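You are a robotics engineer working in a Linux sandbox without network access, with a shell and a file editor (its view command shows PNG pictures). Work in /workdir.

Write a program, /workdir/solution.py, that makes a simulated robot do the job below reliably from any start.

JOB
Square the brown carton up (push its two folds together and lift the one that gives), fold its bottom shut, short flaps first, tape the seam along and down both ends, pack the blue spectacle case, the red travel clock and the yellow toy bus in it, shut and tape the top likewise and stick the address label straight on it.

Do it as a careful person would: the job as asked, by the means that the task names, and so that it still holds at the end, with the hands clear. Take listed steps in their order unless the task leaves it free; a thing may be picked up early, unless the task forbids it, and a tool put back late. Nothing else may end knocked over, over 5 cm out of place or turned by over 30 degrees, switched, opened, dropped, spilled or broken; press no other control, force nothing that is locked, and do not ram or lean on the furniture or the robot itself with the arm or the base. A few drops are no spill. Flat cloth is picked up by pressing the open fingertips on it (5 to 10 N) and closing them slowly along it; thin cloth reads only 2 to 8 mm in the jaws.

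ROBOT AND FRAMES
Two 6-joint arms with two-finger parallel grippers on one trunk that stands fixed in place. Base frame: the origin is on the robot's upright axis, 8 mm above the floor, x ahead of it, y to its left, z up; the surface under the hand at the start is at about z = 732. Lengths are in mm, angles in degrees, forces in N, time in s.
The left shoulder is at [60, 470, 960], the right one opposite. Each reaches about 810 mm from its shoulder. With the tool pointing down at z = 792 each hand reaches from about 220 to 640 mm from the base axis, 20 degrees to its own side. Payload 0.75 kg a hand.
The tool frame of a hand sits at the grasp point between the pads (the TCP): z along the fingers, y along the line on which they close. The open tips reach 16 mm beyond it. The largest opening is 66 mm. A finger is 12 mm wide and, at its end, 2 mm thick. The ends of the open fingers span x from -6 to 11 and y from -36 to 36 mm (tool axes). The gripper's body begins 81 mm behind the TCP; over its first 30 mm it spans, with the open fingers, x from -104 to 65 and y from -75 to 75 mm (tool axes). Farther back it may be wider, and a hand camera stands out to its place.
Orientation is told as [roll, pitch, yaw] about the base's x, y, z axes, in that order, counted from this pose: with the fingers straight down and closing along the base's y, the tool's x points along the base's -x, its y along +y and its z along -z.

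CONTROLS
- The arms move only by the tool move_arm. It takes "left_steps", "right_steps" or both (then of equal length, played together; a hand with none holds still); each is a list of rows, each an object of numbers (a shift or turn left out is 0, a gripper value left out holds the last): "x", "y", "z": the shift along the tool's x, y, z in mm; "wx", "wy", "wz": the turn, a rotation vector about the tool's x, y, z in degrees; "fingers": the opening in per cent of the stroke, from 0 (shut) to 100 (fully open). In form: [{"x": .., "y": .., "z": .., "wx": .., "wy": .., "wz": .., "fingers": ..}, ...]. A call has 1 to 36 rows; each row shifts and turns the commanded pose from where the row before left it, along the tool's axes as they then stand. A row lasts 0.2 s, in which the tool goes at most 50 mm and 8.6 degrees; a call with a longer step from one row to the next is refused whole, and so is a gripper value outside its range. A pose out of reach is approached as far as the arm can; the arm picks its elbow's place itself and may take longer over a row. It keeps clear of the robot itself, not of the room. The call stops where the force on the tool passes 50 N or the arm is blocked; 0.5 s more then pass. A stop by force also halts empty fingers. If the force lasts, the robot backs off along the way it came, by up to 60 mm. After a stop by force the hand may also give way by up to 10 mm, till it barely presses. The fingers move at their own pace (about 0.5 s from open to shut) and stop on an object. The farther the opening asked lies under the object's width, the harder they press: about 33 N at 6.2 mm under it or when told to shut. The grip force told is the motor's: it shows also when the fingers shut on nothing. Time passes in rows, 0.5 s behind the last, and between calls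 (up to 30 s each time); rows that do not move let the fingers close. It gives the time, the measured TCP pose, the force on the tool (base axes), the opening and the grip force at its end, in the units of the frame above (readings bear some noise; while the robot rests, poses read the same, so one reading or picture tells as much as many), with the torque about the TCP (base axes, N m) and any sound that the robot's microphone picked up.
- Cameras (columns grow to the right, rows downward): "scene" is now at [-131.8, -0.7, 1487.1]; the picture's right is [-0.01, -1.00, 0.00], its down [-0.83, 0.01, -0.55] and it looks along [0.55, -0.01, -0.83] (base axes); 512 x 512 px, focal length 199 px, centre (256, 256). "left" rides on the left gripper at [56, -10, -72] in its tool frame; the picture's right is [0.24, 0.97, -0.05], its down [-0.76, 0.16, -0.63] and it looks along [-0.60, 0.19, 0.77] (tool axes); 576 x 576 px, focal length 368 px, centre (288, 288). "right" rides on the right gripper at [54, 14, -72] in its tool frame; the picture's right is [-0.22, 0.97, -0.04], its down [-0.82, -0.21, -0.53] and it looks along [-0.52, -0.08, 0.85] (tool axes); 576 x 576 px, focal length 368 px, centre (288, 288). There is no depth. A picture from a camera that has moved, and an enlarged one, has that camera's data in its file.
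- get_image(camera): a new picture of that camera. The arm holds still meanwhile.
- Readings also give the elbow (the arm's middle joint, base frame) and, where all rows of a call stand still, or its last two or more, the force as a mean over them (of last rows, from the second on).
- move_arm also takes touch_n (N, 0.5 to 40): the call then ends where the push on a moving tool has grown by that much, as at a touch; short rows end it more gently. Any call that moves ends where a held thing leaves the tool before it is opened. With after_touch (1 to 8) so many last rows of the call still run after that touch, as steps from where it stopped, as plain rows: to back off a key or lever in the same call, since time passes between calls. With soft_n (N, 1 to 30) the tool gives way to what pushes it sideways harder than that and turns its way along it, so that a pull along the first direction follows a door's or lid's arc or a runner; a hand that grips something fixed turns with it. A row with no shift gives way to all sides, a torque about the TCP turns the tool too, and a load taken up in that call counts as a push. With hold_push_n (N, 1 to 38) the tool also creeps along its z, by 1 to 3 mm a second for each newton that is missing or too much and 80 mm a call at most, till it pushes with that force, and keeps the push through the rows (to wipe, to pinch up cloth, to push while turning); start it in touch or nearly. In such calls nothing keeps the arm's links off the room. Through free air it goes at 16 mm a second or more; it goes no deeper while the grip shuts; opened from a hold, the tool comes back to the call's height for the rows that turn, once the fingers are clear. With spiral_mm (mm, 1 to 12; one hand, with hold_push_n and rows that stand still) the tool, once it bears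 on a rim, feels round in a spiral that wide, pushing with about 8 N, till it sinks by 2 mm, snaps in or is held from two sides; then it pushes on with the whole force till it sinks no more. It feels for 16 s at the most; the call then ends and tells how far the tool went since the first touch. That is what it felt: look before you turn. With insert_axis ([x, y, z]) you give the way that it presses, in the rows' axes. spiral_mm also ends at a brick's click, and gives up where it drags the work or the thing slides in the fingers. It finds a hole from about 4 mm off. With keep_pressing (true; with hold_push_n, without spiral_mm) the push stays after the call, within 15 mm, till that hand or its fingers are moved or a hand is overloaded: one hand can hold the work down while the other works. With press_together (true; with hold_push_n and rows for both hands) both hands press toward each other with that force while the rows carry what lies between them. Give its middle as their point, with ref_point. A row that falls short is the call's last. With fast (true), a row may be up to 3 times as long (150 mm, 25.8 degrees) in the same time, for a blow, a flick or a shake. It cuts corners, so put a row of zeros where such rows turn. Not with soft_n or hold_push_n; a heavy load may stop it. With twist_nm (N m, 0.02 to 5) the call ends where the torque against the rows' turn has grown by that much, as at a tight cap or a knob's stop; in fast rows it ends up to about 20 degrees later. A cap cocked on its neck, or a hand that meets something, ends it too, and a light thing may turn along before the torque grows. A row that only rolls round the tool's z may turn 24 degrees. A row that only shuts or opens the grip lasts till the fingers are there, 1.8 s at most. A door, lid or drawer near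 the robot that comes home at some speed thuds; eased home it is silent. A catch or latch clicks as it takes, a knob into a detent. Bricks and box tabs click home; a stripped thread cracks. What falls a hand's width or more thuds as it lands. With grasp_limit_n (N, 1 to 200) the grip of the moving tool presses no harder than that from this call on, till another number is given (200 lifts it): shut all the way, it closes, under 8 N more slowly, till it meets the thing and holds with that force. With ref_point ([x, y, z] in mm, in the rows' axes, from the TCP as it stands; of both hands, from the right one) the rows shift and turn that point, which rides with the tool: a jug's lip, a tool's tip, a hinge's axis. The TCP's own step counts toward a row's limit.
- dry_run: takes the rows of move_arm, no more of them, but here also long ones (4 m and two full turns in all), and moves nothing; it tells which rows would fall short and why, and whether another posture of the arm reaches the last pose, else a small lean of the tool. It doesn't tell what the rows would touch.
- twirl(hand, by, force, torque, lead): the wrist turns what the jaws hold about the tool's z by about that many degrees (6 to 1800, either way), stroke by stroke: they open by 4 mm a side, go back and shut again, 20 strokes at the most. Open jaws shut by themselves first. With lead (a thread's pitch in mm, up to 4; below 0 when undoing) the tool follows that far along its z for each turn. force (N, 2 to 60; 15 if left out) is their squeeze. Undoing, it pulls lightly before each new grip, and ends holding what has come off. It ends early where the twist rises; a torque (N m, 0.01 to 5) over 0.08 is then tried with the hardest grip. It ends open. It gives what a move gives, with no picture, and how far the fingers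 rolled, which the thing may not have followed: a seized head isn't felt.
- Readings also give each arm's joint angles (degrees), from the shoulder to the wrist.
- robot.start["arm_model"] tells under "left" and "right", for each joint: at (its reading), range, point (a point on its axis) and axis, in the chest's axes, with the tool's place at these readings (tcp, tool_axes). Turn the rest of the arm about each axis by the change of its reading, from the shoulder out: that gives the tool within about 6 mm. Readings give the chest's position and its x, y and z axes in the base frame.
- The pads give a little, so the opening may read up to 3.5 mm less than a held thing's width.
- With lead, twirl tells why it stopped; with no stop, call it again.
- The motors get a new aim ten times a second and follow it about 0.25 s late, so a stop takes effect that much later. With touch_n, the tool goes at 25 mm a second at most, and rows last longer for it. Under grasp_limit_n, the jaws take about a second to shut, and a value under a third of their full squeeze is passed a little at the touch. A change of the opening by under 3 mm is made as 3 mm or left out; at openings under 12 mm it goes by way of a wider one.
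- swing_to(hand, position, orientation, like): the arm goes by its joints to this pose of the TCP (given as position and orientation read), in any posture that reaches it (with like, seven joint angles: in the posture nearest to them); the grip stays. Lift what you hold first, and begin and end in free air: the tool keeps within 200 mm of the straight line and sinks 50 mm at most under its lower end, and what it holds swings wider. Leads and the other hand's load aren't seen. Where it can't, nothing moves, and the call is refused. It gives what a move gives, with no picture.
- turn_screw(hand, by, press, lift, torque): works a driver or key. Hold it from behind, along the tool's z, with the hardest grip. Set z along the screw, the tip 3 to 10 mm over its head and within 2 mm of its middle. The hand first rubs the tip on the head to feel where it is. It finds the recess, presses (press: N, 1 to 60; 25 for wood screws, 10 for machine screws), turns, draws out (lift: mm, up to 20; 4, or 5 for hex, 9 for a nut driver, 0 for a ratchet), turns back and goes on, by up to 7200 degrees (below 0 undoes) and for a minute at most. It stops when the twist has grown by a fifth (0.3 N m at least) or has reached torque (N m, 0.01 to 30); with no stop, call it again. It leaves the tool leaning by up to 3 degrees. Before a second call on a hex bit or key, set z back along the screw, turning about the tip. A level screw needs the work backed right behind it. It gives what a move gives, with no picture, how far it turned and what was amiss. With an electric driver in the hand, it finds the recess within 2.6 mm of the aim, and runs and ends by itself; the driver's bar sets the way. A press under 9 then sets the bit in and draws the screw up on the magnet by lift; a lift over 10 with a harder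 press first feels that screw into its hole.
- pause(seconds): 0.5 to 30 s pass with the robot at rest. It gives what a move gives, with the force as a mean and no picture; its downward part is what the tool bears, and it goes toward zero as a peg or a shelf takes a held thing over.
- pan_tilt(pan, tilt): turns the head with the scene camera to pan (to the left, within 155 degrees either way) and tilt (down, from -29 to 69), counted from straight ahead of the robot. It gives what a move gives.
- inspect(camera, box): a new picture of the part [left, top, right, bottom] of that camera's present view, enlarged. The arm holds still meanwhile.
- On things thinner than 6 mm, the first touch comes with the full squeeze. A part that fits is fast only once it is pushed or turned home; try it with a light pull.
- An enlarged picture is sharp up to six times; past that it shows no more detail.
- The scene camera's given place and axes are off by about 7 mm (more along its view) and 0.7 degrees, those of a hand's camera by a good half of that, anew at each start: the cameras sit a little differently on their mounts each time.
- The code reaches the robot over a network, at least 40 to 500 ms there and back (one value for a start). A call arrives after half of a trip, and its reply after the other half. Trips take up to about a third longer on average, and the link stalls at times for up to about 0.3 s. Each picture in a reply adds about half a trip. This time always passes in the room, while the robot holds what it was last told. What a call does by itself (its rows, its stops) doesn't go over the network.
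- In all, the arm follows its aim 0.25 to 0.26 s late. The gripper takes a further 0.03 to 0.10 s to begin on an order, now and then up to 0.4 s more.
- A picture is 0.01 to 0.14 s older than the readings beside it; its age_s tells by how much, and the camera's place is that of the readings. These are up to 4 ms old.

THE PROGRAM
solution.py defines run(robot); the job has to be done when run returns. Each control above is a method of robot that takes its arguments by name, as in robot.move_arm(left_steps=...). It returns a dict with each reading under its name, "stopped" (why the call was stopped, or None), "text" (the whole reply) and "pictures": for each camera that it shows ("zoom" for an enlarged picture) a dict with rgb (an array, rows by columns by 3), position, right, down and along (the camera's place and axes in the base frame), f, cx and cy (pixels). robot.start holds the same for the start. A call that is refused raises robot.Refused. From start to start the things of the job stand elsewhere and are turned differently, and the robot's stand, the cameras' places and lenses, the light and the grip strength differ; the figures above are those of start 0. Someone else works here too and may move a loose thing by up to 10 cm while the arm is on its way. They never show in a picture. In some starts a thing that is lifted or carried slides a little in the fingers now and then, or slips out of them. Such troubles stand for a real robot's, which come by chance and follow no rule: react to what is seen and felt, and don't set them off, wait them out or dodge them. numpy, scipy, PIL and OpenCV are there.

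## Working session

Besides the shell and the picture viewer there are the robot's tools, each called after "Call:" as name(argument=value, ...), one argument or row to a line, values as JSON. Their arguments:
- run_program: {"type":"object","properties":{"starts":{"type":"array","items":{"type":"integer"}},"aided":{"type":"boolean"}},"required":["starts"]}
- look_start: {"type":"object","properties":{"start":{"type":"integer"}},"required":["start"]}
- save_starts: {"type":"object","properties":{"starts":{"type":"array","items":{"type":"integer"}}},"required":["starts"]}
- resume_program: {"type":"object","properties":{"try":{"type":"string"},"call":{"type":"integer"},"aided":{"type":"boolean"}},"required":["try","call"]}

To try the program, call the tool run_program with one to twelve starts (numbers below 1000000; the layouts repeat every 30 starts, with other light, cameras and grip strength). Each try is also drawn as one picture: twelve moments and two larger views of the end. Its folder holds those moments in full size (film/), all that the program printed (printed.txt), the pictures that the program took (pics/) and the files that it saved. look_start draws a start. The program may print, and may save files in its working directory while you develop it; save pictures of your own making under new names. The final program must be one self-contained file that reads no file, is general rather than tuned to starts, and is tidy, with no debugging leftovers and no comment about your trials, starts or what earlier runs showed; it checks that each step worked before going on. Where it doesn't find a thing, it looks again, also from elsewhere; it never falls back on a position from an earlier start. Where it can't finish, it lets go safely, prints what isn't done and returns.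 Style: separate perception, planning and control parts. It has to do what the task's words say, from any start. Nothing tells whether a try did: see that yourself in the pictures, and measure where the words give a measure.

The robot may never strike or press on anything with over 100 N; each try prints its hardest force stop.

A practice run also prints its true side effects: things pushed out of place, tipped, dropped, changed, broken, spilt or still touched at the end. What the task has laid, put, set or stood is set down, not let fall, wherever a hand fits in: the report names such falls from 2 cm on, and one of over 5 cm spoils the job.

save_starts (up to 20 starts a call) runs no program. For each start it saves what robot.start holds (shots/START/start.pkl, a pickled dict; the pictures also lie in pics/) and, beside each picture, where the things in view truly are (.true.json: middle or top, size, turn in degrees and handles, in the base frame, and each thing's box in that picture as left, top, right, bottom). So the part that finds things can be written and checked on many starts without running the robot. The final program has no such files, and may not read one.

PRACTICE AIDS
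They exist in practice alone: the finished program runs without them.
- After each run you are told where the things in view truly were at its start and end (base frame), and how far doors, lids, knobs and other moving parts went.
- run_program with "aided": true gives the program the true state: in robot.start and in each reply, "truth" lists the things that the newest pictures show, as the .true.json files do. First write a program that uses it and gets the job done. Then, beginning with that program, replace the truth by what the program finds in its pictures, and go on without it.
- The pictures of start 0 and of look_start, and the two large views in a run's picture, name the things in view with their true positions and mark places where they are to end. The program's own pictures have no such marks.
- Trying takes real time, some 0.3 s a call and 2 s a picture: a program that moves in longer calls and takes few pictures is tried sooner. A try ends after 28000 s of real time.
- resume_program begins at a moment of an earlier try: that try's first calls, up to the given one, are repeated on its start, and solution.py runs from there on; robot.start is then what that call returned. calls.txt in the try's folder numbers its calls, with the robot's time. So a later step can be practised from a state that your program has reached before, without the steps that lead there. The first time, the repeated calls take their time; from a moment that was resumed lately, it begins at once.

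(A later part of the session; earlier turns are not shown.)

```bash
cd /workdir && cat src/c_picture.py src/d_match.py
```

```text
# ======================================================================================
# Perception: pictures and calibration
# ======================================================================================

class Picture:
    """An image with its camera: x to the right, y down, z along the view."""

    def __init__(self, rgb, camera, focal, centre):
        self.rgb, self.camera, self.focal, self.centre = rgb, camera, focal, centre
        self.hidden = None

    @classmethod
    def from_reply(cls, data):
        axes = Rotation.from_matrix(np.column_stack([data['right'], data['down'], data['along']]))
        camera = Pose(np.asarray(data['position'], float), axes.as_matrix())
        return cls(np.ascontiguousarray(data['rgb']), camera, data['f'], vec(data['cx'], data['cy']) - 0.5)

    def corrected(self, error):
        camera = Pose(self.camera.p + error[:3], from_rotvec(error[3:6]) @ self.camera.R)
        return Picture(self.rgb, camera, self.focal, self.centre)

    def project(self, points):
        local = self.camera.local(points)
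        return self.centre + self.focal * local[..., :2] / np.maximum(local[..., 2:], 1.0)

    def on_level(self, pixels, height):
        """Where the rays through pixels meet a level plane."""
        flat = (np.asarray(pixels, float) - self.centre) / self.focal
        rays = np.concatenate([flat, np.ones_like(flat[..., :1])], -1) @ self.camera.R.T
        return self.camera.p + rays * (height - self.camera.p[2]) / rays[..., 2:]

    def scale(self, point):
        """Pixels per mm at a point."""
        return self.focal / self.camera.local(point)[2]

    def holds(self, pixels, border=2):
        limit = vec(*self.rgb.shape[1::-1]) - 1 - border
        return np.all((pixels >= border) & (pixels <= limit), -1)

    def cover(self, solids, grow=0):
        """The mask of what convex solids, each given by its corners, cover in the picture."""
        mask = np.zeros(self.rgb.shape[:2], np.uint8)
        for corners in solids:
            pixels = np.clip(self.project(corners), -1e4, 1e4)
            cv2.fillConvexPoly(mask, cv2.convexHull(np.round(pixels * 8).astype(np.int32)), 1, shift=3)
        return grown(mask, grow)


def grown(mask, pixels):
    """A mask widened, or for a negative number narrowed, by some pixels."""
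    size = 2 * int(round(abs(pixels))) + 1
    change = cv2.dilate if pixels > 0 else cv2.erode
    return change(mask.astype(np.uint8), cv2.getStructuringElement(cv2.MORPH_ELLIPSE, (size, size))) > 0


def sample(image, pixels):
    """An image's values at fractional pixels."""
    flat = np.asarray(pixels, np.float32).reshape(-1, 2)
    padded = np.resize(flat, (len(flat) // 4096 + 1, min(len(flat) + 1, 4096), 2))
    values = cv2.remap(np.asarray(image, np.float32), padded, None, cv2.INTER_LINEAR, borderMode=cv2.BORDER_REPLICATE)
    return values.reshape(-1, *image.shape[2:])[:len(flat)].reshape(np.shape(pixels)[:-1] + image.shape[2:])


def grid(*ranges):
    return np.stack(np.meshgrid(*ranges, indexing='ij'), -1).reshape(-1, len(ranges))


def steps(reach, step):
    """Values from -reach to reach."""
    count = int(round(reach / step))
    return np.arange(-count, count + 1) * float(step)


def finger_outline(picture, tool, width):
    """Points (tool axes) on the free outline of the fingertips, with their outward normals in the picture."""
    points, normals = [], []
    body = [tool.at(box_corners(*block)) for block in HAND_BLOCKS[:3]]
    for side in (1, -1):
        hull = finger_hull(width, side, 28)
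        pixels = picture.project(tool.at(hull))
        order = cv2.convexHull(pixels.astype(np.float32), returnPoints=False).ravel()
        others = picture.cover(body + [tool.at(finger_hull(width, -side, 65))], 2)
        for a, b in zip(order, np.roll(order, -1)):
            along = pixels[b] - pixels[a]
            if max(hull[a, 2], hull[b, 2]) < TIP[2] or norm(along) < 3:
                continue
            normal = unit((along[1], -along[0]))
            normal *= np.sign(normal @ (pixels[a] - pixels.mean(0)))
            for share in np.linspace(0, 1, int(norm(along) / 2) + 2)[1:-1]:
                pixel = pixels[a] + share * along
                if picture.holds(pixel, 20) and not sample(others, pixel + normal):
                    points.append(hull[a] + share * (hull[b] - hull[a]))
                    normals.append(normal)
    return np.array(points), np.array(normals)


def find_fingers(picture, tool, width, reach=28):
    """Match the outline of the dark fingers; gives its points, their pixels and normals, or None."""
    points, normals = finger_outline(picture, tool, width)
    if len(points) < 20:
        return None
    bright = cv2.GaussianBlur(picture.rgb.max(2).astype(np.float32), (0, 0), 0.7)
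    level = np.log(bright + 12)
    pixels = picture.project(tool.at(points))
    span = steps(reach * picture.scale(tool.p), 1)
    shifts = grid(span, span)
    moved = pixels + shifts[:, None]
    score = np.clip(sample(level, moved + 1.5 * normals) - sample(level, moved - 1.5 * normals), -0.4, 0.4).mean(1)
    if score.max() < 0.27:
        return None
    pixels = moved[score.argmax()]
    profile = sample(bright, pixels[:, None] + normals[:, None] * steps(2.5, 0.5)[:, None])
    inside, outside = profile[:, :3].mean(1), profile[:, -3:].mean(1)
    clear = outside > 1.5 * inside + 10
    dark_share = ((outside - profile.mean(1))[clear] / (outside - inside)[clear]).clip(0, 1)
    pixels = pixels[clear] + normals[clear] * (5.5 * (dark_share - 0.5))[:, None]
    return (points[clear], pixels, normals[clear]) if clear.sum() >= 14 else None


class Calibration:
    """The errors of the scene camera's mounting and of the joints' zeros, and the table's height.

    They are fitted to the fingertips as seen in pictures and to touches on the table."""

    SPREAD = np.concatenate([[7, 7, 7, 0.7, 0.7, 0.7], [1, 0.7, 0.7, 2, 2, 2] * 2])

    def __init__(self):
        self.errors = np.zeros(18)
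        self.table = 738.0      # a rough guess till the first touch
        self.sightings, self.touches = [], []

    @property
    def camera(self):
        return self.errors[:6]

    def joints(self, side, errors=None):
        errors = self.errors if errors is None else errors
        return errors[6:12] if side == 'left' else errors[12:18]

    def see_fingers(self, picture, side, q, width):
        tool = Kinematics(side).forward(q + self.joints(side))
        found = find_fingers(picture.corrected(self.camera), tool, width)
        if found is not None:
            self.sightings.append((Picture(None, picture.camera, picture.focal, picture.centre), side, q, *found))
        return found is not None

    def _tip_heights(self, errors):
        heights = []
        for side, q in self.touches:
            tool = Kinematics(side).forward(q + self.joints(side, errors))
            heights.append(tool.at(np.vstack([finger_hull(0, s, 20) for s in (1, -1)]))[:, 2].min())
        return np.array(heights)

    def _misfit(self, errors):
        parts = [errors / self.SPREAD * 0.5]
        for picture, side, q, points, pixels, normals in self.sightings:
            tool = Kinematics(side).forward(q + self.joints(side, errors))
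            off = ((picture.corrected(errors).project(tool.at(points)) - pixels) * normals).sum(1)
            parts.append(off / picture.scale(tool.p) * np.sqrt(8 / len(off)))
        if self.touches:
            heights = self._tip_heights(errors)
            parts.append(heights - heights.mean())
        return np.concatenate(parts)

    def solve(self):
        self.errors = least_squares(self._misfit, self.errors, loss='soft_l1', f_scale=0.7, x_scale=self.SPREAD).x
        if self.touches:
            self.table = float(np.median(self._tip_heights(self.errors)))


# ======================================================================================
# Perception: matching drawn edges to a picture
# ======================================================================================

class Lines(namedtuple('Lines', 'points along')):
    """Short pieces of edges in space: their middles, and their directions times their lengths."""

    @classmethod
    def between(cls, starts, ends, spacing):
        starts, spans = np.asarray(starts, float), np.asarray(ends, float) - starts
        counts = np.maximum(np.round(np.linalg.norm(spans, axis=1) / spacing), 1).astype(int)
        edge = np.repeat(np.arange(len(counts)), counts)
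        index = np.arange(len(edge)) - np.repeat(np.cumsum(counts) - counts, counts)
        along = spans[edge] / counts[edge, None]
        return cls(starts[edge] + (index[:, None] + 0.5) * along, along)

    @classmethod
    def joined(cls, parts):
        return cls(*map(np.vstack, zip(*parts)))

    def where(self, keep):
        return Lines(self.points[keep], self.along[keep])


def silhouettes(picture, solids, spacing):
    """The outlines of convex solids, of which each hides those after it."""
    parts, nearer = [], []
    for corners in solids:
        pixels = picture.project(corners)
        order = cv2.convexHull(pixels.astype(np.float32), returnPoints=False).ravel()
        lines = Lines.between(corners[order], corners[np.roll(order, -1)], spacing)
        for ring in nearer:
            side, offset = np.roll(ring, -1, 0) - ring, picture.project(lines.points)[:, None] - ring
            cross = side[:, 0] * offset[..., 1] - side[:, 1] * offset[..., 0]
            lines = lines.where((cross > 0).any(1) & (cross < 0).any(1))
        parts.append(lines)
        nearer.append(pixels[order])
    return Lines.joined(parts)


class Edges:
    """How well a picture shows an edge, for each pixel and each of eight directions, at three blurs."""

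    BLURS = (5.0, 2.2, 0.8)     # mm
    CHANCE = 0.2                # what plain surfaces score

    def __init__(self, picture, near):
        self.picture, self.scale = picture, picture.scale(near)
        level = np.log(cv2.GaussianBlur(picture.rgb.astype(np.float32), (0, 0), 0.9) + 30)
        grey = level.mean(2, keepdims=True)
        level = grey + 1.6 * (level - grey)
        gx, gy = (cv2.Scharr(level, -1, *order) / 32 for order in ((1, 0), (0, 1)))
        xx, xy, yy = (gx * gx).mean(2), (gx * gy).mean(2), (gy * gy).mean(2)
        change = [np.sqrt(np.maximum(cos(a) ** 2 * xx + sin(2 * a) * xy + sin(a) ** 2 * yy, 0))
                  for a in np.arange(8) * 22.5]
        across = [np.maximum(change[(k + 4) % 8] - change[k], 0).astype(np.float32) for k in range(8)]
        self.strength = [value / (value + 0.03) for value in across]
        self.unseen = np.zeros(grey.shape[:2], bool)
        self.unseen[[0, -1]] = self.unseen[:, [0, -1]] = True
        self._maps = {}
        self.ignore(picture.hidden)

    def ignore(self, mask):
        self.unseen |= mask
        self._maps.clear()

    def _map(self, level):
        if level not in self._maps:
            blur = max(self.BLURS[level] * self.scale, 0.5)
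            disc = cv2.getStructuringElement(cv2.MORPH_ELLIPSE, (2 * int(0.8 * blur) + 1,) * 2)
            maps = []
            for value in self.strength:
                value = cv2.GaussianBlur(np.where(self.unseen, np.float32(0), value), (0, 0), min(blur, 1.0))
                value = cv2.GaussianBlur(cv2.dilate(value, disc), (0, 0), 0.7 * blur) if level < 2 else value
                maps.append(np.where(self.unseen, np.float32(0), value - self.CHANCE))
            self._maps[level] = np.vstack(maps)
        return self._maps[level]

    def read(self, lines, level, shifts=None):
        """Each piece's score (for each shift in space, if any are given) and its length as seen, in mm."""
        pixels = self.picture.project(lines.points)
        along = self.picture.project(lines.points + lines.along) - pixels
        direction = np.round(np.arctan2(along[:, 1], along[:, 0]) * 8 / np.pi) % 8
        if shifts is not None:
            pixels = self.picture.project(lines.points + shifts[:, None])
        rows, columns = self.unseen.shape
        pixels = np.clip(pixels, 0, (columns - 1, rows - 1))
        pixels[..., 1] += rows * direction
        return sample(self._map(level), pixels), np.linalg.norm(along, axis=1) / self.scale

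    def total(self, lines, level, shifts=None):
        values, lengths = self.read(lines, level, shifts)
        return values @ lengths

    def mean(self, lines, level, shifts=None):
        values, lengths = self.read(lines, level, shifts)
        return values @ lengths / max(lengths.sum(), 1.0)

    def quality(self, lines):
        """The mean score of the pieces that are in view, and their length."""
        pixels = self.picture.project(lines.points)
        values, lengths = self.read(lines.where(sample(self.unseen, pixels) < 0.5), 1)
        return float(values @ lengths / max(lengths.sum(), 1.0)), float(lengths.sum())


def climb(score, start, strides, levels=(0, 1, 2)):
    """Raise score(values, level) by ever shorter strides, on ever sharper edges."""
    values = np.array(start, float)
    for level in levels:
        best = score(values, level)
        for share in ((1.0, 0.5), (0.5, 0.25), (0.25, 0.1))[level]:
            for _ in range(8):
                before = best
                for move in np.diag(share * np.asarray(strides, float))[np.nonzero(strides)]:
                    for trial in (values + move, values - move):
                        value = score(trial, level)
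                        if value > best:
                            best, values = value, trial
                            break
                if best == before:
                    break
    return values, best


def distinct(found, apart, count):
    """The best few of some (score, *values) that differ from each other."""
    chosen = []
    for _, *values in sorted(found, reverse=True):
        if len(chosen) < count and all(np.abs(np.subtract(values, other)).max() > apart for other in chosen):
            chosen.append(values)
    return chosen


class Colours:
    """Soft masks of red, blue, warm, pale and dark, judged against the surroundings of a point."""

    def __init__(self, picture, near):
        level = np.log(cv2.GaussianBlur(picture.rgb.astype(np.float32), (0, 0), 1.0) + 12)
        red, warm = level[..., 0] - level[..., 1], level[..., 0] - level[..., 2]
        bright = level.max(2)
        brightest = cv2.dilate(bright, np.ones((int(44 * picture.scale(near)) | 1,) * 2, np.uint8))
        table = picture.cover([area(near + (50, 0, 0), 150, 150, 150)])
        self.red = np.clip((red - np.median(red[table]) - 0.15) / 0.35, 0, 1)
        self.blue = np.clip((-warm - 0.05) / 0.3, 0, 1)
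        self.dark = np.clip((brightest - bright - 0.2) / 0.4, 0, 1)
        self.warm = np.clip(warm / 0.2, 0, 1) * (1 - self.dark)
        self.pale = np.clip(2 - 2.5 * np.abs(warm) / max(np.median(warm[table]), 0.5), 0, 1) * (1 - self.dark)
```

```bash
cd /workdir && cat src/e_things.py src/f_carton.py src/g_scene.py
```

```text
# ======================================================================================
# Perception: the rigid things on the table
# ======================================================================================

def rounded_block(low, high, radius):
    octant = np.array([unit(v) for v in itertools.product((0, 1), repeat=3) if any(v)])
    signs = box_corners((-1, -1, -1), (1, 1, 1))
    inner = box_corners(np.add(low, radius), np.subtract(high, radius))
    return (inner[:, None] + radius * signs[:, None] * octant).reshape(-1, 3)


def drum(x, y, radius, *heights):
    turn = np.arange(0, 360, 15)
    return np.vstack([np.column_stack([x + radius * cos(turn), y + radius * sin(turn), 0 * turn + z]) for z in heights])


class Kind:
    """What a thing looks like: convex solids in its own frame (origin on the table), and coloured spots."""

    def __init__(self, name, solids, spots, yaws, least, varies=False):
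        self.name, self.solids, self.yaws, self.least, self.varies = name, solids, yaws, least, varies
        self.spots = {colour: np.array(points, float) for colour, points in spots.items()}
        self.low, self.high = np.vstack(solids).min(0) * (1, 1, 0), np.vstack(solids).max(0)
        self.spacing = float(np.clip(norm(self.high - self.low) / 22, 5, 30))


CASE = Kind('spectacle case', [rounded_block((-76, -27.4, 0), (76, 27.4, 36), 14)],
            {'blue': grid((-55, -20, 20, 55), (-14, 14), (34,))}, np.arange(-90, 90, 10), 0.75, varies=True)
CLOCK = Kind('travel clock', [drum(0, 0, 23.5, 26), rounded_block((-27.3, -27.3, 0), (27.3, 27.3, 26), 5)],
             {'pale': drum(0, 0, 14, 26)[::4], 'red': grid((-23, 23), (-23, 23), (24,))},
             np.arange(-45, 45, 15), 0.7, varies=True)
BUS = Kind('toy bus', [drum(x, 9, 9, 17, 21) @ rot_x(90).T for x in (-30, 30)]
           + [rounded_block((-50, -18.5, 6), (50, 18.5, 40), 4)],
           {'dark': grid((-33, -27, 27, 33), (-20,), (9,)), 'warm': grid((-35, 0, 35), (-9, 9), (40,))},
           np.arange(-180, 180, 10), 0.8, varies=True)
ROLLER = vec(293, -31, 31)
ROLLER_RADIUS = 13.0
GUN_FRAME = box_corners((120, -45, 0), (300, 10, 58))
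GUN = Kind('tape gun', [drum(184, 29, 38, 56), drum(184, 29, 53.5, 6, 55), drum(*ROLLER[:2], 12.5, 56),
                        rounded_block((0, -13, 11), (127, 13, 47), 6)],
           {'red': [(x, 0, 40) for x in (20, 60, 100)] + drum(184, 29, 25, 56)[::5].tolist()},
           np.arange(-90, 91, 6), 0.75)
LABEL_LENGTH, LABEL_WIDTH, FEEDER_HEIGHT = 114.0, 76.0, 75.0
LABEL = Kind('address label', [grid((-57, 57), (-38, 38), (FEEDER_HEIGHT,))],
             {'pale': grid((-50, -10, 15, 50), (-32, 32), (FEEDER_HEIGHT,)),
              'dark': grid((0, 40, 66), (-47, 47), (FEEDER_HEIGHT,))}, np.arange(-80, 81, 8), 0.9)
LEAFLET = Kind('leaflet', [np.array([(x, y, z) for x, z in ((0, 3), (124, 265)) for y in (-210, 210)], float)],
               {'pale': [(124 * t, y, 265 * t) for t in (0.1, 0.35, 0.6) for y in (-190, 0, 190)]},
               np.arange(-40, 41, 4), 0.7)
TABLE = Kind('table', [grid((-350, 350), (-625, 625), (0,))], {}, np.arange(-24, 25, 1), 0.08)


class Thing(namedtuple('Thing', 'kind pose stretch score')):
    """A thing as found: where it lies, and how much longer, wider and higher it is than its kind."""

    def solids(self):
        return [self.pose.at(solid * self.stretch) for solid in self.kind.solids]

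    def lines(self, picture):
        return silhouettes(picture, self.solids(), self.kind.spacing)

    @property
    def size(self):
        return (self.kind.high - self.kind.low) * self.stretch

    @property
    def box(self):
        return Box(self.pose, self.kind.low * self.stretch, self.kind.high * self.stretch)

    def boxes(self):
        if self.kind is not GUN:
            return [self.box]
        return [Box(self.pose, solid.min(0) * (1, 1, 0), solid.max(0)) for solid in GUN.solids[1:] + [GUN_FRAME]]

    @property
    def middle(self):
        return self.box.corners().mean(0)


class Finder:
    """Looks for things in one picture."""

    def __init__(self, picture, near):
        self.picture, self.near = picture, near
        self.edges, self.colours = Edges(picture, near), Colours(picture, near)

    def ignore(self, solids):
        self.edges.ignore(self.picture.cover(solids, 2))

    def tint(self, thing, shifts=np.zeros((1, 3))):
        shares = []
        for colour, spots in thing.kind.spots.items():
            pixels = self.picture.project(thing.pose.at(spots * thing.stretch) + shifts[:, None])
            seen = sample(self.edges.unseen, pixels) < 0.5
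            values = sample(getattr(self.colours, colour), pixels) * seen
            shares.append(values.sum(-1) / np.maximum(seen.sum(-1), 0.6 * len(spots)))
        return np.prod(shares, 0) ** (1 / len(shares)) if shares else np.zeros(len(shifts))

    def score(self, thing, level):
        return float(self.edges.mean(thing.lines(self.picture), level) + 0.7 * self.tint(thing)[0])

    def candidates(self, kind, places, count):
        """The likeliest (x, y, yaw) for a thing whose middle lies at one of some places."""
        found = []
        for yaw in kind.yaws:
            origin = places.mean(0) - rot_z(yaw) @ ((kind.low + kind.high) / 2 * (1, 1, 0))
            thing, shifts = Thing(kind, upright(*origin, yaw), np.ones(3), 0), places - places.mean(0)
            tint = self.tint(thing, shifts)
            shifts, tint = shifts[tint >= 0.6 * tint.max()], tint[tint >= 0.6 * tint.max()]
            scores = self.edges.mean(thing.lines(self.picture), 0, shifts) + 0.7 * tint
            found += [(scores[k], *(origin + shifts[k])[:2], yaw) for k in np.argsort(-scores)[:6]]
        return distinct(found, 15, count)

    def find(self, kind, places, count=3):
        """The best match for a kind of thing about some places on a level, or None."""
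        def build(v, score=0.0):
            return Thing(kind, upright(v[0], v[1], places[0, 2], v[2]), vec(v[3], v[3], v[4]), score)

        def judge(v, level):
            return self.score(build(v), level) - 3 * ((v[3] - 1) ** 2 + (v[4] - 1) ** 2)

        turn = 0.5 * (kind.yaws[1] - kind.yaws[0])
        strides = (4, 4, turn, 0.05 * kind.varies, 0.08 * kind.varies)
        fits = [climb(judge, (*start, 1, 1), strides) for start in self.candidates(kind, places, count)]
        values, score = max(fits, key=lambda fit: fit[1])
        return build(values, score) if score >= kind.least else None


def area(middle, reach_x, reach_y, step):
    return grid(steps(reach_x, step), steps(reach_y, step), (0,)) + middle


# ======================================================================================
# Perception: the carton
# ======================================================================================

LENGTH, WIDTH, DEPTH, FLAP, BOARD = 210.0, 140.0, 101.0, 70.0, 3.5
FRONT, RIGHT, BACK, LEFT = range(4)
FLAT = 2.0      # the angle at the folds of a flat carton


class Carton(namedtuple('Carton', 'base lying corner flaps under')):
    """The carton's place and shape.

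    `base` is on the table with x along the long walls, from left to right: under the left fold while
    the carton lies, else under its middle. `corner` is the angle between the front and the left wall.
    `flaps` tells how far inward each flap at the free end is bent, `under` the same for the other end."""

    @classmethod
    def flat(cls, base):
        return cls(base, True, FLAT, np.zeros(4), 0.0)

    @property
    def across(self):
        return vec(cos(self.corner), sin(self.corner), 0)

    @property
    def tube(self):
        """The frame in the middle of the walls: y toward the back wall, z toward the free end."""
        if self.lying:
            fold = self.base @ Pose(BOARD * UP, rot_x(90))
            return Pose(fold.at(LENGTH / 2 * EX + WIDTH / 2 * self.across), fold.R)
        return self.base.shifted((DEPTH / 2 + (BOARD if self.under else FLAP)) * UP)

    @property
    def rim(self):
        """The frame between the hinges of the long flaps at the free end."""
        return self.tube @ upright(0, 0, DEPTH / 2, 0)

    def panels(self):
        """For each wall: itself, its free flap and its other flap."""
        panels, tube = [], self.tube
        for k, angle in enumerate(self.flaps):
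            is_long = k in (FRONT, BACK)
            half = vec(LENGTH / 2, 0, DEPTH / 2) if is_long else vec(WIDTH / 2, 0, DEPTH / 2 - BOARD)
            wall = upright(*(-WIDTH / 2 * self.across), 0) if is_long else upright(LENGTH / 2, 0, 0, self.corner)
            wall = tube @ upright(0, 0, 0, 180 * (k in (BACK, LEFT))) @ wall
            side = half[0] - (2.5 if is_long else 3.5)
            panels += [Box(wall, -half - BOARD * EY, half),
                       Box(wall @ Pose(half * UP, rot_x(-angle)), vec(-side, -BOARD, 0), vec(side, 0, FLAP)),
                       Box(wall @ Pose(-half * UP, rot_x(self.under)), vec(-side, -BOARD, -FLAP), vec(side, 0, 0))]
        return panels

    def solids(self):
        return [panel.corners() for panel in self.panels()]

    @property
    def box(self):
        corners = self.base.local(np.vstack(self.solids()))
        return Box(self.base, corners.min(0), corners.max(0))

    @property
    def middle(self):
        return self.tube.p

    def outline(self):
        """Points along the edges of the board."""
        return self.base.at(carton_outline(self.lying, round(self.corner), tuple(np.round(self.flaps)), self.under))

    def lines(self, picture, spacing=14):
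        """The edges of the board that the camera can see."""
        sides, top, bottom = [(0, 1), (2, 3), (4, 5), (6, 7)], [(1, 5), (3, 7)], [(0, 4), (2, 6)]
        panels = self.panels()
        pairs = itertools.cycle((sides[:3] + top + bottom, sides + top, sides + bottom))
        ends = np.vstack([panel.corners()[np.array(pair)] for panel, pair in zip(panels, pairs)])
        lines = Lines.between(ends[:, 0], ends[:, 1], spacing)
        return lines.where(~Blocks(panels).hide(picture.camera.p, lines.points))

    def changed(self, values):
        """The carton shifted in x and y, turned, sheared and with its flaps bent by so much."""
        base = Pose(self.base.p + (*values[:2], 0), rot_z(values[2]) @ self.base.R)
        return self._replace(base=base, corner=self.corner + values[3], flaps=self.flaps + values[4:])


@functools.lru_cache(maxsize=None)
def carton_outline(*shape):
    points = np.vstack([edge_points(solid, 40) for solid in Carton(upright(0, 0, 0, 0), *shape).solids()])
    return points[np.unique(np.round(points / 12), axis=0, return_index=True)[1]]


def match_carton(edges, guess, reach, turn, shear, bend):
    """The carton that best matches a picture, within so much of a guess."""
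    def judge(values, level):
        return edges.total(guess.changed(values).lines(edges.picture), level)

    shifts, found = area(np.zeros(3), reach, reach, 7), []
    for yaw, corner in grid(steps(turn, 4), steps(shear, 5)):
        lines = guess.changed(vec(0, 0, yaw, corner, 0, 0, 0, 0)).lines(edges.picture, 28)
        scores = edges.total(lines, 0, shifts)
        found += [(scores[k], *shifts[k, :2], yaw, corner) for k in np.argsort(-scores)[:3]]
    fits = []
    for start in distinct(found, 11, 3):
        values = vec(*start, 0, 0, 0, 0)
        for move in np.eye(8)[4:]:
            values = max(values + np.outer(steps(bend, 5), move), key=lambda trial: judge(trial, 0))
        fits.append(climb(judge, values, (4, 4, 2, 3 * (shear > 0), *[4 * (bend > 0)] * 4)))
    return guess.changed(max(fits, key=lambda fit: fit[1])[0])


# ======================================================================================
# Perception: the whole scene
# ======================================================================================

ITEMS = (CASE, BUS, CLOCK)


class Scene:
    """Where everything was last seen. `view(point, reach)` takes a picture."""

    def __init__(self, calibration, view):
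        self.calibration, self.view = calibration, view
        self.things, self.carton, self.feeder = {}, None, None

    @property
    def table(self):
        return self.calibration.table

    def edge_distance(self, points):
        """How far inside the table's edges each point lies."""
        return (TABLE.high - np.abs(self.things[TABLE].pose.local(points)))[..., :2].min(-1)

    def places(self, middle, reach, step):
        places = area(vec(*middle[:2], self.table), reach, reach, step)
        return places[self.edge_distance(places) > 10]

    def fixtures(self):
        """Boxes round all that has to stay where it is, but for the gun."""
        leaflet = self.things[LEAFLET].pose
        board = Box(leaflet @ Pose(np.zeros(3), rot_y(25)), vec(-3, -213, -60), vec(150, 213, 296))
        label = Box(self.feeder.pose, vec(-58, -38, FEEDER_HEIGHT - 8), vec(0, 38, FEEDER_HEIGHT))
        return [board, self.feeder, label, ROBOT_PLATE]

    def boxes(self, but=()):
        loose = [self.things[kind] for kind in (GUN, *ITEMS) if kind in self.things and kind not in but]
        return self.fixtures() + [box for thing in loose for box in thing.boxes()]

    def top(self, lowered=0.0):
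        return Box(upright(0, 0, self.table - lowered, 0), vec(-2e3, -2e3, -500), vec(2e3, 2e3, 0))

    def survey(self):
        """Find everything on the table; gives the name of the first thing that is not found, or None."""
        def spot(x, y):
            return vec(x, y, self.table)

        def find(finder, kind, places):
            self.things[kind] = thing = finder.find(kind, places)
            if thing and kind is LABEL:
                self.feeder = Box(thing.pose, vec(-36, -60, 0), vec(86, 60, FEEDER_HEIGHT))
            if thing and kind is not TABLE:
                for each in (whole, left, right):
                    each.ignore(thing.solids() + [self.feeder.corners()] if kind is LABEL else thing.solids())
            return thing

        whole, left, right = (Finder(self.view(point, reach), point) for point, reach in
                              ((spot(450, -200), 780), (spot(420, 100), 380), (spot(420, -420), 460)))
        if not find(whole, LEAFLET, area(spot(660, -320), 200, 340, 8)):
            return LEAFLET.name
        if not find(whole, TABLE, area(spot(580, -220), 130, 200, 8)):
            return TABLE.name
        for finder, kind in ((left, LABEL), (left, CASE), (left, CLOCK), (left, BUS), (right, GUN)):
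            if not find(finder, kind, self.places(finder.near, 400, 6)):
                return kind.name
        self.carton = match_carton(right.edges, Carton.flat(upright(*spot(380, -120), -90)), 250, 60, 0, 0)
        return None if right.edges.quality(self.carton.lines(right.picture))[0] > 0.15 else 'carton'

    def look_for(self, kind, reach=130):
        """Find a thing again within some mm of where it was."""
        old = self.things[kind]
        finder = Finder(self.view(old.middle, reach + 0.4 * old.size[0]), old.middle)
        finder.ignore(self.carton.solids())
        thing = finder.find(kind, self.places(old.middle, reach, 5))
        if thing:
            alike = {CLOCK: 90, CASE: 180, BUS: 180}.get(kind, 360)
            yaw = old.pose.yaw + wrap(thing.pose.yaw - old.pose.yaw, alike)
            self.things[kind] = thing = thing._replace(pose=upright(*thing.pose.p, yaw))
        return thing

    def look_at_carton(self, guess, reach=42, turn=16, shear=10, bend=0):
        """Find the carton near a guess, else farther from it."""
        picture = self.view(guess.middle, 270)
        edges = Edges(picture, guess.middle)
        for wider in (1, 3):
            carton = match_carton(edges, guess, wider * reach, wider * turn, shear, bend)
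            quality, length = edges.quality(carton.lines(picture))
            if quality > 0.24 and length > 600:
                self.carton = carton
                return carton
        return None
```

```bash
cd /workdir && cat src/h_plan.py src/i_plan_steps.py src/m_control.py
```

```text
# ======================================================================================
# Planning: room for an arm
# ======================================================================================

def around(*ranges):
    """All combinations of some values, each range given with its best value first; the best come first."""
    ranks = grid(*[np.arange(len(values)) for values in ranges])
    order = np.argsort(((ranks / np.maximum(ranks.max(0), 2)) ** 2).sum(1), kind='stable')
    return [tuple(values[k] for values, k in zip(ranges, rank)) for rank in ranks[order]]


def either_way(reach, step):
    return sorted(steps(reach, step), key=abs)


class Choice(namedtuple('Choice', 'option slack')):
    """An option with its slack: 1 or more is ample, at 0 or less it will not do and the choice is false."""

    def __bool__(self):
        return bool(self.slack > 0)


def best_of(options, slack):
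    """The first option with ample slack, else the one with the most."""
    best = Choice(None, 0.0)
    for option in options:
        best = max(best, Choice(option, slack(option)), key=lambda choice: choice.slack)
        if best.slack >= 1:
            break
    return best


def least(slacks):
    """Make one slack of those that a generator yields, ending at the first that will not do."""
    def slack(option):
        lowest = 1.0
        for value in slacks(option):
            lowest = min(lowest, float(value))
            if lowest <= 0:
                break
        return lowest
    return slack


class Room:
    """What one arm, with its hand and a load (points in tool axes), has to keep clear of."""

    BERTH = 30.0

    def __init__(self, side, boxes, width=WIDEST, load=()):
        self.arm, self.blocks = Kinematics(side), Blocks(boxes)
        self.hand = np.vstack([hand_points(round(width)), *load])

    def gaps(self, q):
        tool, joints, _ = self.arm.chain(q)
        ends = link_box(joints[2], joints[3], 32).corners()
        forearm = np.linspace(ends[::2], ends[1::2], 8).reshape(-1, 3)
        return self.blocks.gaps(np.vstack([tool.at(self.hand), forearm]))

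    def slack(self, poses, gap=12.0):
        """1 or more where all poses are well within reach and clear by the gap, 0 or less where one is not at all."""
        angles = [self.arm.inverse(pose) for pose in poses]
        slack = min(map(self.arm.margin, angles)) / 12
        if slack <= 0 or np.abs(np.diff(angles, axis=0)).max(initial=0) > 120:
            return 0.0
        return min(slack, min(self.gaps(q).min() for q in angles) / gap)

    def choose(self, options, gap=12.0):
        """The best of some lists of poses."""
        return best_of(options, lambda poses: self.slack(poses, gap))

    def _raised(self, q, shift):
        raised = self.arm.inverse(self.arm.forward(q).shifted(shift), q)
        raised[2] = max(raised[2], CRANK + 20)
        return raised if self.arm.margin(raised) > 0 and np.abs(raised - q).max() < 60 else vec(*raised[:3], *q[3:])

    def _detours(self, start, goal):
        yield []
        for lift in (50, 100, 170, 250):
            first, last = self._raised(start, lift * UP), self._raised(goal, lift * UP)
            yield from ([last], [first], [first, last])
        chance = np.random.default_rng(0)
        for _ in range(150):
            first, middle, last = (self._raised(q, chance.uniform((-spread, -spread, 0), (spread, spread, 2 * spread)))
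                                   for q, spread in ((start, 60), ((start + goal) / 2, 170), (goal, 60)))
            yield [first, middle, last]

    def _spaced(self, corners):
        path = []
        for a, b in zip(corners, corners[1:]):
            poses = [self.arm.forward(q) for q in np.linspace(a, b, 5)]
            rows = max(np.max(np.divide(p.gap(n), (32, 6.4))) for p, n in zip(poses, poses[1:])) * 4
            path += list(np.linspace(a, b, int(max(rows, np.abs(b - a).max() / 12)) + 2)[1:])
        return path

    def route(self, start, pose):
        """Poses that lead from some joint angles to a pose, giving all things a berth."""
        goal = self.arm.inverse(pose)
        ends = [(self.arm.forward(q).p, self.gaps(q)) for q in (start, goal)]

        def is_clear(q, slope):
            here = self.arm.forward(q).p
            needed = np.min([gaps - 5 + slope * norm(here - end) for end, gaps in ends], 0)
            return (self.gaps(q) >= np.minimum(needed, self.BERTH)).all()

        for slope in (0.25, 0.0):
            for detour in self._detours(start, goal):
                path = self._spaced([start, *detour, goal])
                if all(is_clear(q, slope) for q in path):
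                    return [self.arm.forward(q) for q in path]
        raise Trouble(f'there is no free way for the {self.arm.side} hand')


# ======================================================================================
# Planning: where the hands go in each step
# ======================================================================================

PARKED = {'left': tip_pose((250, 440, 1030), tool_axes(0, 10)),
          'right': tip_pose((270, -530, 1110), tool_axes(-15, 30))}
# Fingertips (x, y, z, facing, lean, roll) of the left and the right hand as they are shown to the camera.
SHOWN = [((400, 120, 880, 120, 20, 120), (360, -180, 880, 90, 20, 130)),
         ((330, 90, 880, 180, 20, 170), (320, -370, 880, 90, 20, 140)),
         ((300, -80, 880, -90, 40, -130), (300, -480, 880, 60, 40, 130)),
         ((250, 50, 1000, -150, 60, -170), (320, -200, 1000, 120, 20, 150)),
         ((390, 140, 880, -120, 40, -150), (250, -80, 1000, 90, 60, 140)),
         ((240, 190, 1000, -90, 20, -130), (350, -90, 880, 90, 40, 130)),
         ((300, 250, 880, -90, 40, -140), (260, -130, 1000, -120, 20, -120)),
         ((300, -60, 880, -90, 40, -130), (310, -510, 880, -120, 0, -70))]


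def choose_place(scene, options, slacks):
    """The first good place for the carton, and the items that have to be put aside for it.

    slacks(place, boxes) yields what has to hold. The first option is where the carton is, for which less will do."""
    def best(places, but):
        slack = least(functools.partial(slacks, boxes=scene.boxes(but)))
        return best_of(places, lambda place: slack(place) / (0.35 if place is options[0] else 0.8))

    free = best(options, ITEMS)
    if not free:
        raise Trouble('there is no room to work on the table')
    as_it_is = best(options, ())
    if as_it_is.slack >= min(free.slack, 0.8):
        return as_it_is.option, []
    return free.option, [kind for kind in ITEMS if best([free.option], set(ITEMS) - {kind}).slack < min(free.slack, 1)]


def plan_touch(scene, side, near):
    """A pose with the shut fingers on a free spot of the table."""
    places = scene.places(near, 200, 25)
    places = places[scene.edge_distance(places) > 50]
    room = Room(side, scene.boxes() + [scene.carton.box], 0)
    return room.choose(([tip_pose(place, tool_axes(-45 * SIDES[side], 5))]
                        for place in sorted(places, key=lambda place: norm(place[:2] - near))), 35)


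class FoldGrip(namedtuple('FoldGrip', 'side lean roll')):
    """The upper edges of the open fingertips, set into one of the lying carton's two folds."""

    def edge(self, tool):
        return tool.at((8.2 if self.roll else -1.7, 0, TIP[2]))

    def pose(self, carton, back=0.0, up=0.0):
        sign = SIDES[self.side]
        fold = carton.tube.at(-sign * (LENGTH * EX + WIDTH * carton.across) / 2)
        fold[2] = max(fold[2], carton.base.p[2] + 10 * sin(self.lean))
        axes = tool_axes(carton.base.yaw + 90 - 90 * sign, self.lean, self.roll)
        return Pose(fold - self.edge(Pose(np.zeros(3), axes)) + carton.base.R @ (-sign * back, 0, up), axes)


FOLD_GRIPS = {'left': [FoldGrip('left', lean, 0) for lean in (28, 32, 36)],
              'right': [FoldGrip('right', 20, 180), FoldGrip('right', 28, 0), FoldGrip('right', 15, 180)]}
BACKSTOP = FoldGrip('left', 40, 0)
HALF_OPEN, PAST_SQUARE, OVERBENT = 60.0, 91.0, 135.0


def plan_opening(carton, boxes):
    """How each hand takes its fold of the lying carton."""
    shapes = [carton._replace(corner=corner) for corner in (carton.corner, 35, HALF_OPEN)]
    grips, slack = {}, 1.0
    for side, options in FOLD_GRIPS.items():
        room = Room(side, boxes)
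        choice = best_of(options, lambda grip: room.slack([grip.pose(carton, 10), *map(grip.pose, shapes)]))
        if not choice:
            return choice
        grips[side], slack = choice.option, min(slack, choice.slack)
    return Choice(grips, min(slack, Blocks([ROBOT_PLATE]).gaps(shapes[1].outline()).min() / 20 - 0.4))


def plan_lift_by_flap(carton, boxes):
    """Poses in which the right hand nears and pinches the lying carton's upper flap."""
    def option(turn, tilt, roll):
        axes = tool_axes(carton.base.yaw + 90, 90 - tilt, roll) @ rot_y(turn)
        grasp = tip_pose(carton.rim.at(WIDTH / 2 * carton.across + (0, 8, 26)), axes)
        return [grasp.shifted(carton.tube.R @ (0, 0, 60)), grasp]

    return Room('right', boxes, 50).choose(option(*values) for values in
                                           around(either_way(30, 15), (25, 35), (-90, 90)))


def plan_bending_place(scene, carton, right, boxes):
    """The carton moved to where there is room to bend it past square and to pick it up."""
    rooms = {side: Room(side, boxes) for side in SIDES}

    def slacks(moved):
        shapes = [moved._replace(corner=corner) for corner in (HALF_OPEN, PAST_SQUARE, OVERBENT)]
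        yield rooms['left'].slack([BACKSTOP.pose(moved)])
        yield scene.edge_distance(moved.middle) / 50 - 1.2
        yield rooms['left'].blocks.gaps(np.vstack([shape.outline() for shape in shapes])).min() / 12
        yield rooms['right'].slack([right.pose(shape) for shape in shapes])
        yield plan_lift_by_flap(shapes[1], boxes).slack

    return best_of((carton._replace(base=carton.base @ upright(x, y, 0, turn)) for x, y, turn in
                    around((0, 30, 60, 90), either_way(25, 25), either_way(12, 12))), least(slacks))


def plan_flat_place(scene):
    """Where the flat carton can be opened, as near as may be to where it lies."""
    carton, start = scene.carton, dragged_at(scene.carton)
    points = start.local(carton.outline())

    def slacks(moved, boxes):
        blocks = Blocks(boxes)
        yield Kinematics('left').margin(Kinematics('left').inverse(FOLD_GRIPS['left'][-1].pose(moved))) / 12
        yield scene.edge_distance(moved.base.at([(0, 0, 0), (LENGTH + WIDTH, 0, 0)])).min() / 40 - 1.5
        needed = np.minimum(blocks.gaps(start.at(points)) - 3, 10)
        yield all((blocks.gaps(start.toward(dragged_at(moved), share).at(points)) >= needed).all()
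                  for share in (1, 0.5, 0.75, 0.25))
        opening = plan_opening(moved, boxes)
        yield opening.slack - 0.1
        yield plan_bending_place(scene, moved, opening.option['right'], boxes).slack

    options = [carton._replace(base=upright(x, y, scene.table, yaw))
               for x, y, yaw in grid(range(300, 460, 20), range(-180, 130, 30), range(-110, -45, 10))]
    options.sort(key=lambda moved: np.dot(start.gap(dragged_at(moved)), (1, 3)))
    return choose_place(scene, [carton] + options, slacks)


def dragged_at(carton, side='right'):
    return carton.base @ upright(30 if side == 'left' else LENGTH - 15, 0, 9, 0)


def plan_drag(side, start, end, boxes):
    """The first and the last pose of a hand that slides something from frame to frame under its fingertips."""
    radial = heading((start.p + end.p) / 2 - Kinematics(side).shoulder)
    return Room(side, boxes, 0).choose([tip_pose(spot.p, tool_axes(radial - SIDES[side] * turn, lean))
                                        for spot in (start, end)]
                                       for lean, turn in around((20, 30, 40, 50), (30, 0, -30)))


def grasps(thing, tilts, cants):
    """Tool poses, in a thing's own frame, that take it across its width."""
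    turns = (0, 180, 90, 270) if thing.kind is CLOCK else (0, 180)
    height = {CASE: 9.0, BUS: 17.0, CLOCK: 6.0}[thing.kind]
    for tilt, cant in around(tilts, cants):
        for turn in turns:
            axes = rot_z(turn) @ rot_x(cant) @ tool_axes(0, tilt)
            lowest = max(height, 3 + 35 * abs(sin(cant)) + 5 * abs(sin(tilt)))
            yield tip_pose(lowest * UP + 9 * axes[:, 2] * (1, 1, 0), axes)


def plan_aside(scene, thing):
    """A grasp for the left hand, and a free place for the thing well away from the work."""
    boxes = scene.boxes(but=[thing.kind]) + [scene.carton.box]
    room = Room('left', boxes + [scene.top(12)])
    grasp = best_of(grasps(thing, either_way(40, 10), either_way(10, 10)), lambda g: room.slack([thing.pose @ g], 6))
    if not grasp:
        return grasp

    def slack(place):
        points = edge_points(thing._replace(pose=place).box.corners())
        yield scene.edge_distance(points).min() / 30 - 0.5
        yield Blocks(boxes).gaps(points).min() / 25 - 0.8
        yield room.slack([place @ grasp.option])

    places = sorted(scene.places((380, 300), 200, 25), key=lambda place: norm(place[:2] - (360, 330)))
    place = best_of((upright(*place, thing.pose.yaw + turn) for place in places for turn in either_way(60, 30)),
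                    least(slack))
    return Choice((grasp.option, place.option), min(grasp.slack, place.slack))


# ======================================================================================
# Control
# ======================================================================================

NO_PUSH = np.zeros(3)
Goal = namedtuple('Goal', 'pose width push', defaults=(None, None, NO_PUSH))


class Arm(Kinematics):
    """What is known of one arm: its readings, where it is meant to be, and the command that holds it there."""

    def __init__(self, side, calibration, reply):
        super().__init__(side)
        self.calibration = calibration
        self.read(reply)
        self.forget_command()

    def read(self, reply):
        turn = Rotation.from_euler('xyz', reply[self.side + '_orientation'], degrees=True).as_matrix()
        reading = Pose(vec(*reply[self.side + '_position']), turn @ TOOL_DOWN)
        self.q_read = self.inverse(reading, np.delete(reply[self.side + '_joint angles'], 2))
        self.width = reply[self.side + '_gripper_width']
        self.force = vec(*reply[self.side + '_force'])

    def forget_command(self):
        """After a stop the command is only roughly known, till the next swing sets it anew."""
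        self.command, self.sure = self.forward(self.q_read), False
        self.q_aim, self.moving, self.push = self.q_read, np.zeros(6), NO_PUSH

    @property
    def zeros(self):
        return self.calibration.joints(self.side)

    @property
    def q(self):
        return self.q_read + self.zeros

    @property
    def pose(self):
        return self.forward(self.q)

    @property
    def tip(self):
        return self.pose.at(TIP)

    @property
    def aim(self):
        return self.forward(self.q_aim + self.zeros)

    @property
    def shortfall(self):
        """The way from the fingertips to where they are meant to be."""
        return self.aim.at(TIP) - self.tip

    def solids(self):
        return hand_solids(self.pose, self.width) + [link.corners() for link in self.links(self.q)]

    def boxes(self):
        return hand_boxes(self.pose) + self.links(self.q)

    def command_for(self, pose, push, moving):
        q = self.inverse(pose, self.q_aim) - self.zeros
        return self.forward(q + self.lead(q, moving, push))

    def next_row(self, pose, width, push):
        q = self.inverse(pose, self.q_aim) - self.zeros
        self.moving = np.clip(self.moving + (q - self.q_aim) / 0.15, -1, 1)
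        command = self.command_for(pose, push, self.moving)
        step = self.command.inverse() @ command
        shift, turn = step.p, to_rotvec(step.R)
        shift, turn = shift / max(1.0, norm(shift) / 49), turn / max(1.0, norm(turn) / 8.4)
        self.command, self.q_aim, self.push = self.command @ Pose(shift, from_rotvec(turn)), q, push
        row = dict(zip(('x', 'y', 'z', 'wx', 'wy', 'wz'), map(float, (*shift, *turn))))
        if width is not None:
            row['fingers'] = float(np.clip(100 * width / WIDEST, 0, 100))
        return row


class Rig:
    """The robot's controls, with the sag and the friction of the soft joints allowed for."""

    def __init__(self, robot):
        self.robot = robot
        self.calibration = Calibration()
        self.arms = {side: Arm(side, self.calibration, robot.start) for side in SIDES}
        self.wide_view = None
        self.heard = []

    def _take(self, reply):
        for arm in self.arms.values():
            arm.read(reply)
        self.heard += re.findall(r'heard: (.*)', reply['text'])
        return reply

    def _rows(self, goals, step, turn):
        """Rows that take the hands through their goals side by side."""
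        rows = {side: [] for side in goals}
        for index in range(max(map(len, goals.values()))):
            legs, count = [], 1
            for side, own in goals.items():
                arm, goal = self.arms[side], own[min(index, len(own) - 1)]
                end = goal.pose or arm.aim
                legs.append((arm, arm.aim, arm.push, end, goal))
                distance, angle = arm.command.gap(arm.command_for(end, goal.push, arm.moving))
                count = max(count, int(np.ceil(max(distance / step, angle / turn))))
            for share in np.arange(1, count + 1) / count:
                for arm, start, push, end, goal in legs:
                    row = arm.next_row(start.toward(end, share), goal.width, push + share * (goal.push - push))
                    rows[arm.side].append(row)
        return rows

    def move(self, step=36.0, turn=7.0, rest=0, grip_limit=None, **goals):
        """Lead one hand or both (left=..., right=...) through poses or goals; False if that was stopped."""
        goals = {side: [Goal(g) if isinstance(g, Pose) else g for g in (own if isinstance(own, list) else [own])]
                 for side, own in goals.items()}
        rows = {side: own + [{'x': 0.0}] * rest for side, own in self._rows(goals, step, turn).items()}
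        options = {} if grip_limit is None else {'grasp_limit_n': grip_limit}
        for first in range(0, len(next(iter(rows.values()))), 36):
            part = {side + '_steps': own[first:first + 36] for side, own in rows.items()}
            reply = self._take(self.robot.move_arm(**part, **options))
            if reply['stopped']:
                for side in SIDES if 'measured one' in reply['stopped'] else goals:
                    self.arms[side].forget_command()
                return False
            for side in goals:
                self.arms[side].sure &= side + ' hand out of reach' not in reply['text']
        return True

    def grip(self, side, width, **options):
        return self.move(rest=2, **options, **{side: Goal(None, width, self.arms[side].push)})

    def swing(self, side, pose, push=NO_PUSH):
        """Go to a pose in free air by the robot's own means, which also sets the command anew."""
        arm = self.arms[side]
        q = arm.inverse(pose) - arm.zeros
        moving = np.clip(q - arm.q_read, -1, 1)
        command = arm.forward(q + arm.lead(q, moving, push))
        orientation = Rotation.from_matrix(command.R @ TOOL_DOWN).as_euler('xyz', degrees=True)
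        try:
            reply = self._take(self.robot.swing_to(hand=side, position=command.p.tolist(),
                                                   orientation=orientation.tolist(), like=np.insert(q, 2, 0).tolist()))
        except self.robot.Refused:
            return False
        arm.forget_command()
        if not reply['stopped']:
            arm.command, arm.sure, arm.q_aim, arm.moving, arm.push = command, True, q, moving, push
        return arm.sure

    def turn_head(self, pan, tilt):
        self._take(self.robot.pan_tilt(pan=pan, tilt=tilt))
        self._take(self.robot.pause(seconds=0.5))
        self.wide_view = Picture.from_reply(self.robot.get_image(camera='scene')['pictures']['scene'])

    def raw_view(self, point, reach):
        """An enlarged picture of what lies within some mm of a point, with the camera as it is told."""
        size = self.wide_view.rgb.shape[0]
        half = int(np.clip(reach * self.wide_view.scale(point), 30, size / 2))
        left, top = np.clip(self.wide_view.project(point).astype(int) - half, 0, size - 2 * half).tolist()
        reply = self.robot.inspect(camera='scene', box=[left, top, left + 2 * half, top + 2 * half])
        return Picture.from_reply(reply['pictures']['zoom'])

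    def view(self, point, reach):
        """The same with the calibrated camera, and the mask of what the robot itself hides."""
        picture = self.raw_view(point, reach).corrected(self.calibration.camera)
        solids = [solid for arm in self.arms.values() for solid in arm.solids()]
        plate = Box(ROBOT_PLATE.pose, vec(-60, *ROBOT_PLATE.low[1:]), ROBOT_PLATE.high)
        picture.hidden = picture.cover(solids + [plate.corners()], 4 * picture.scale(point))
        return picture
```

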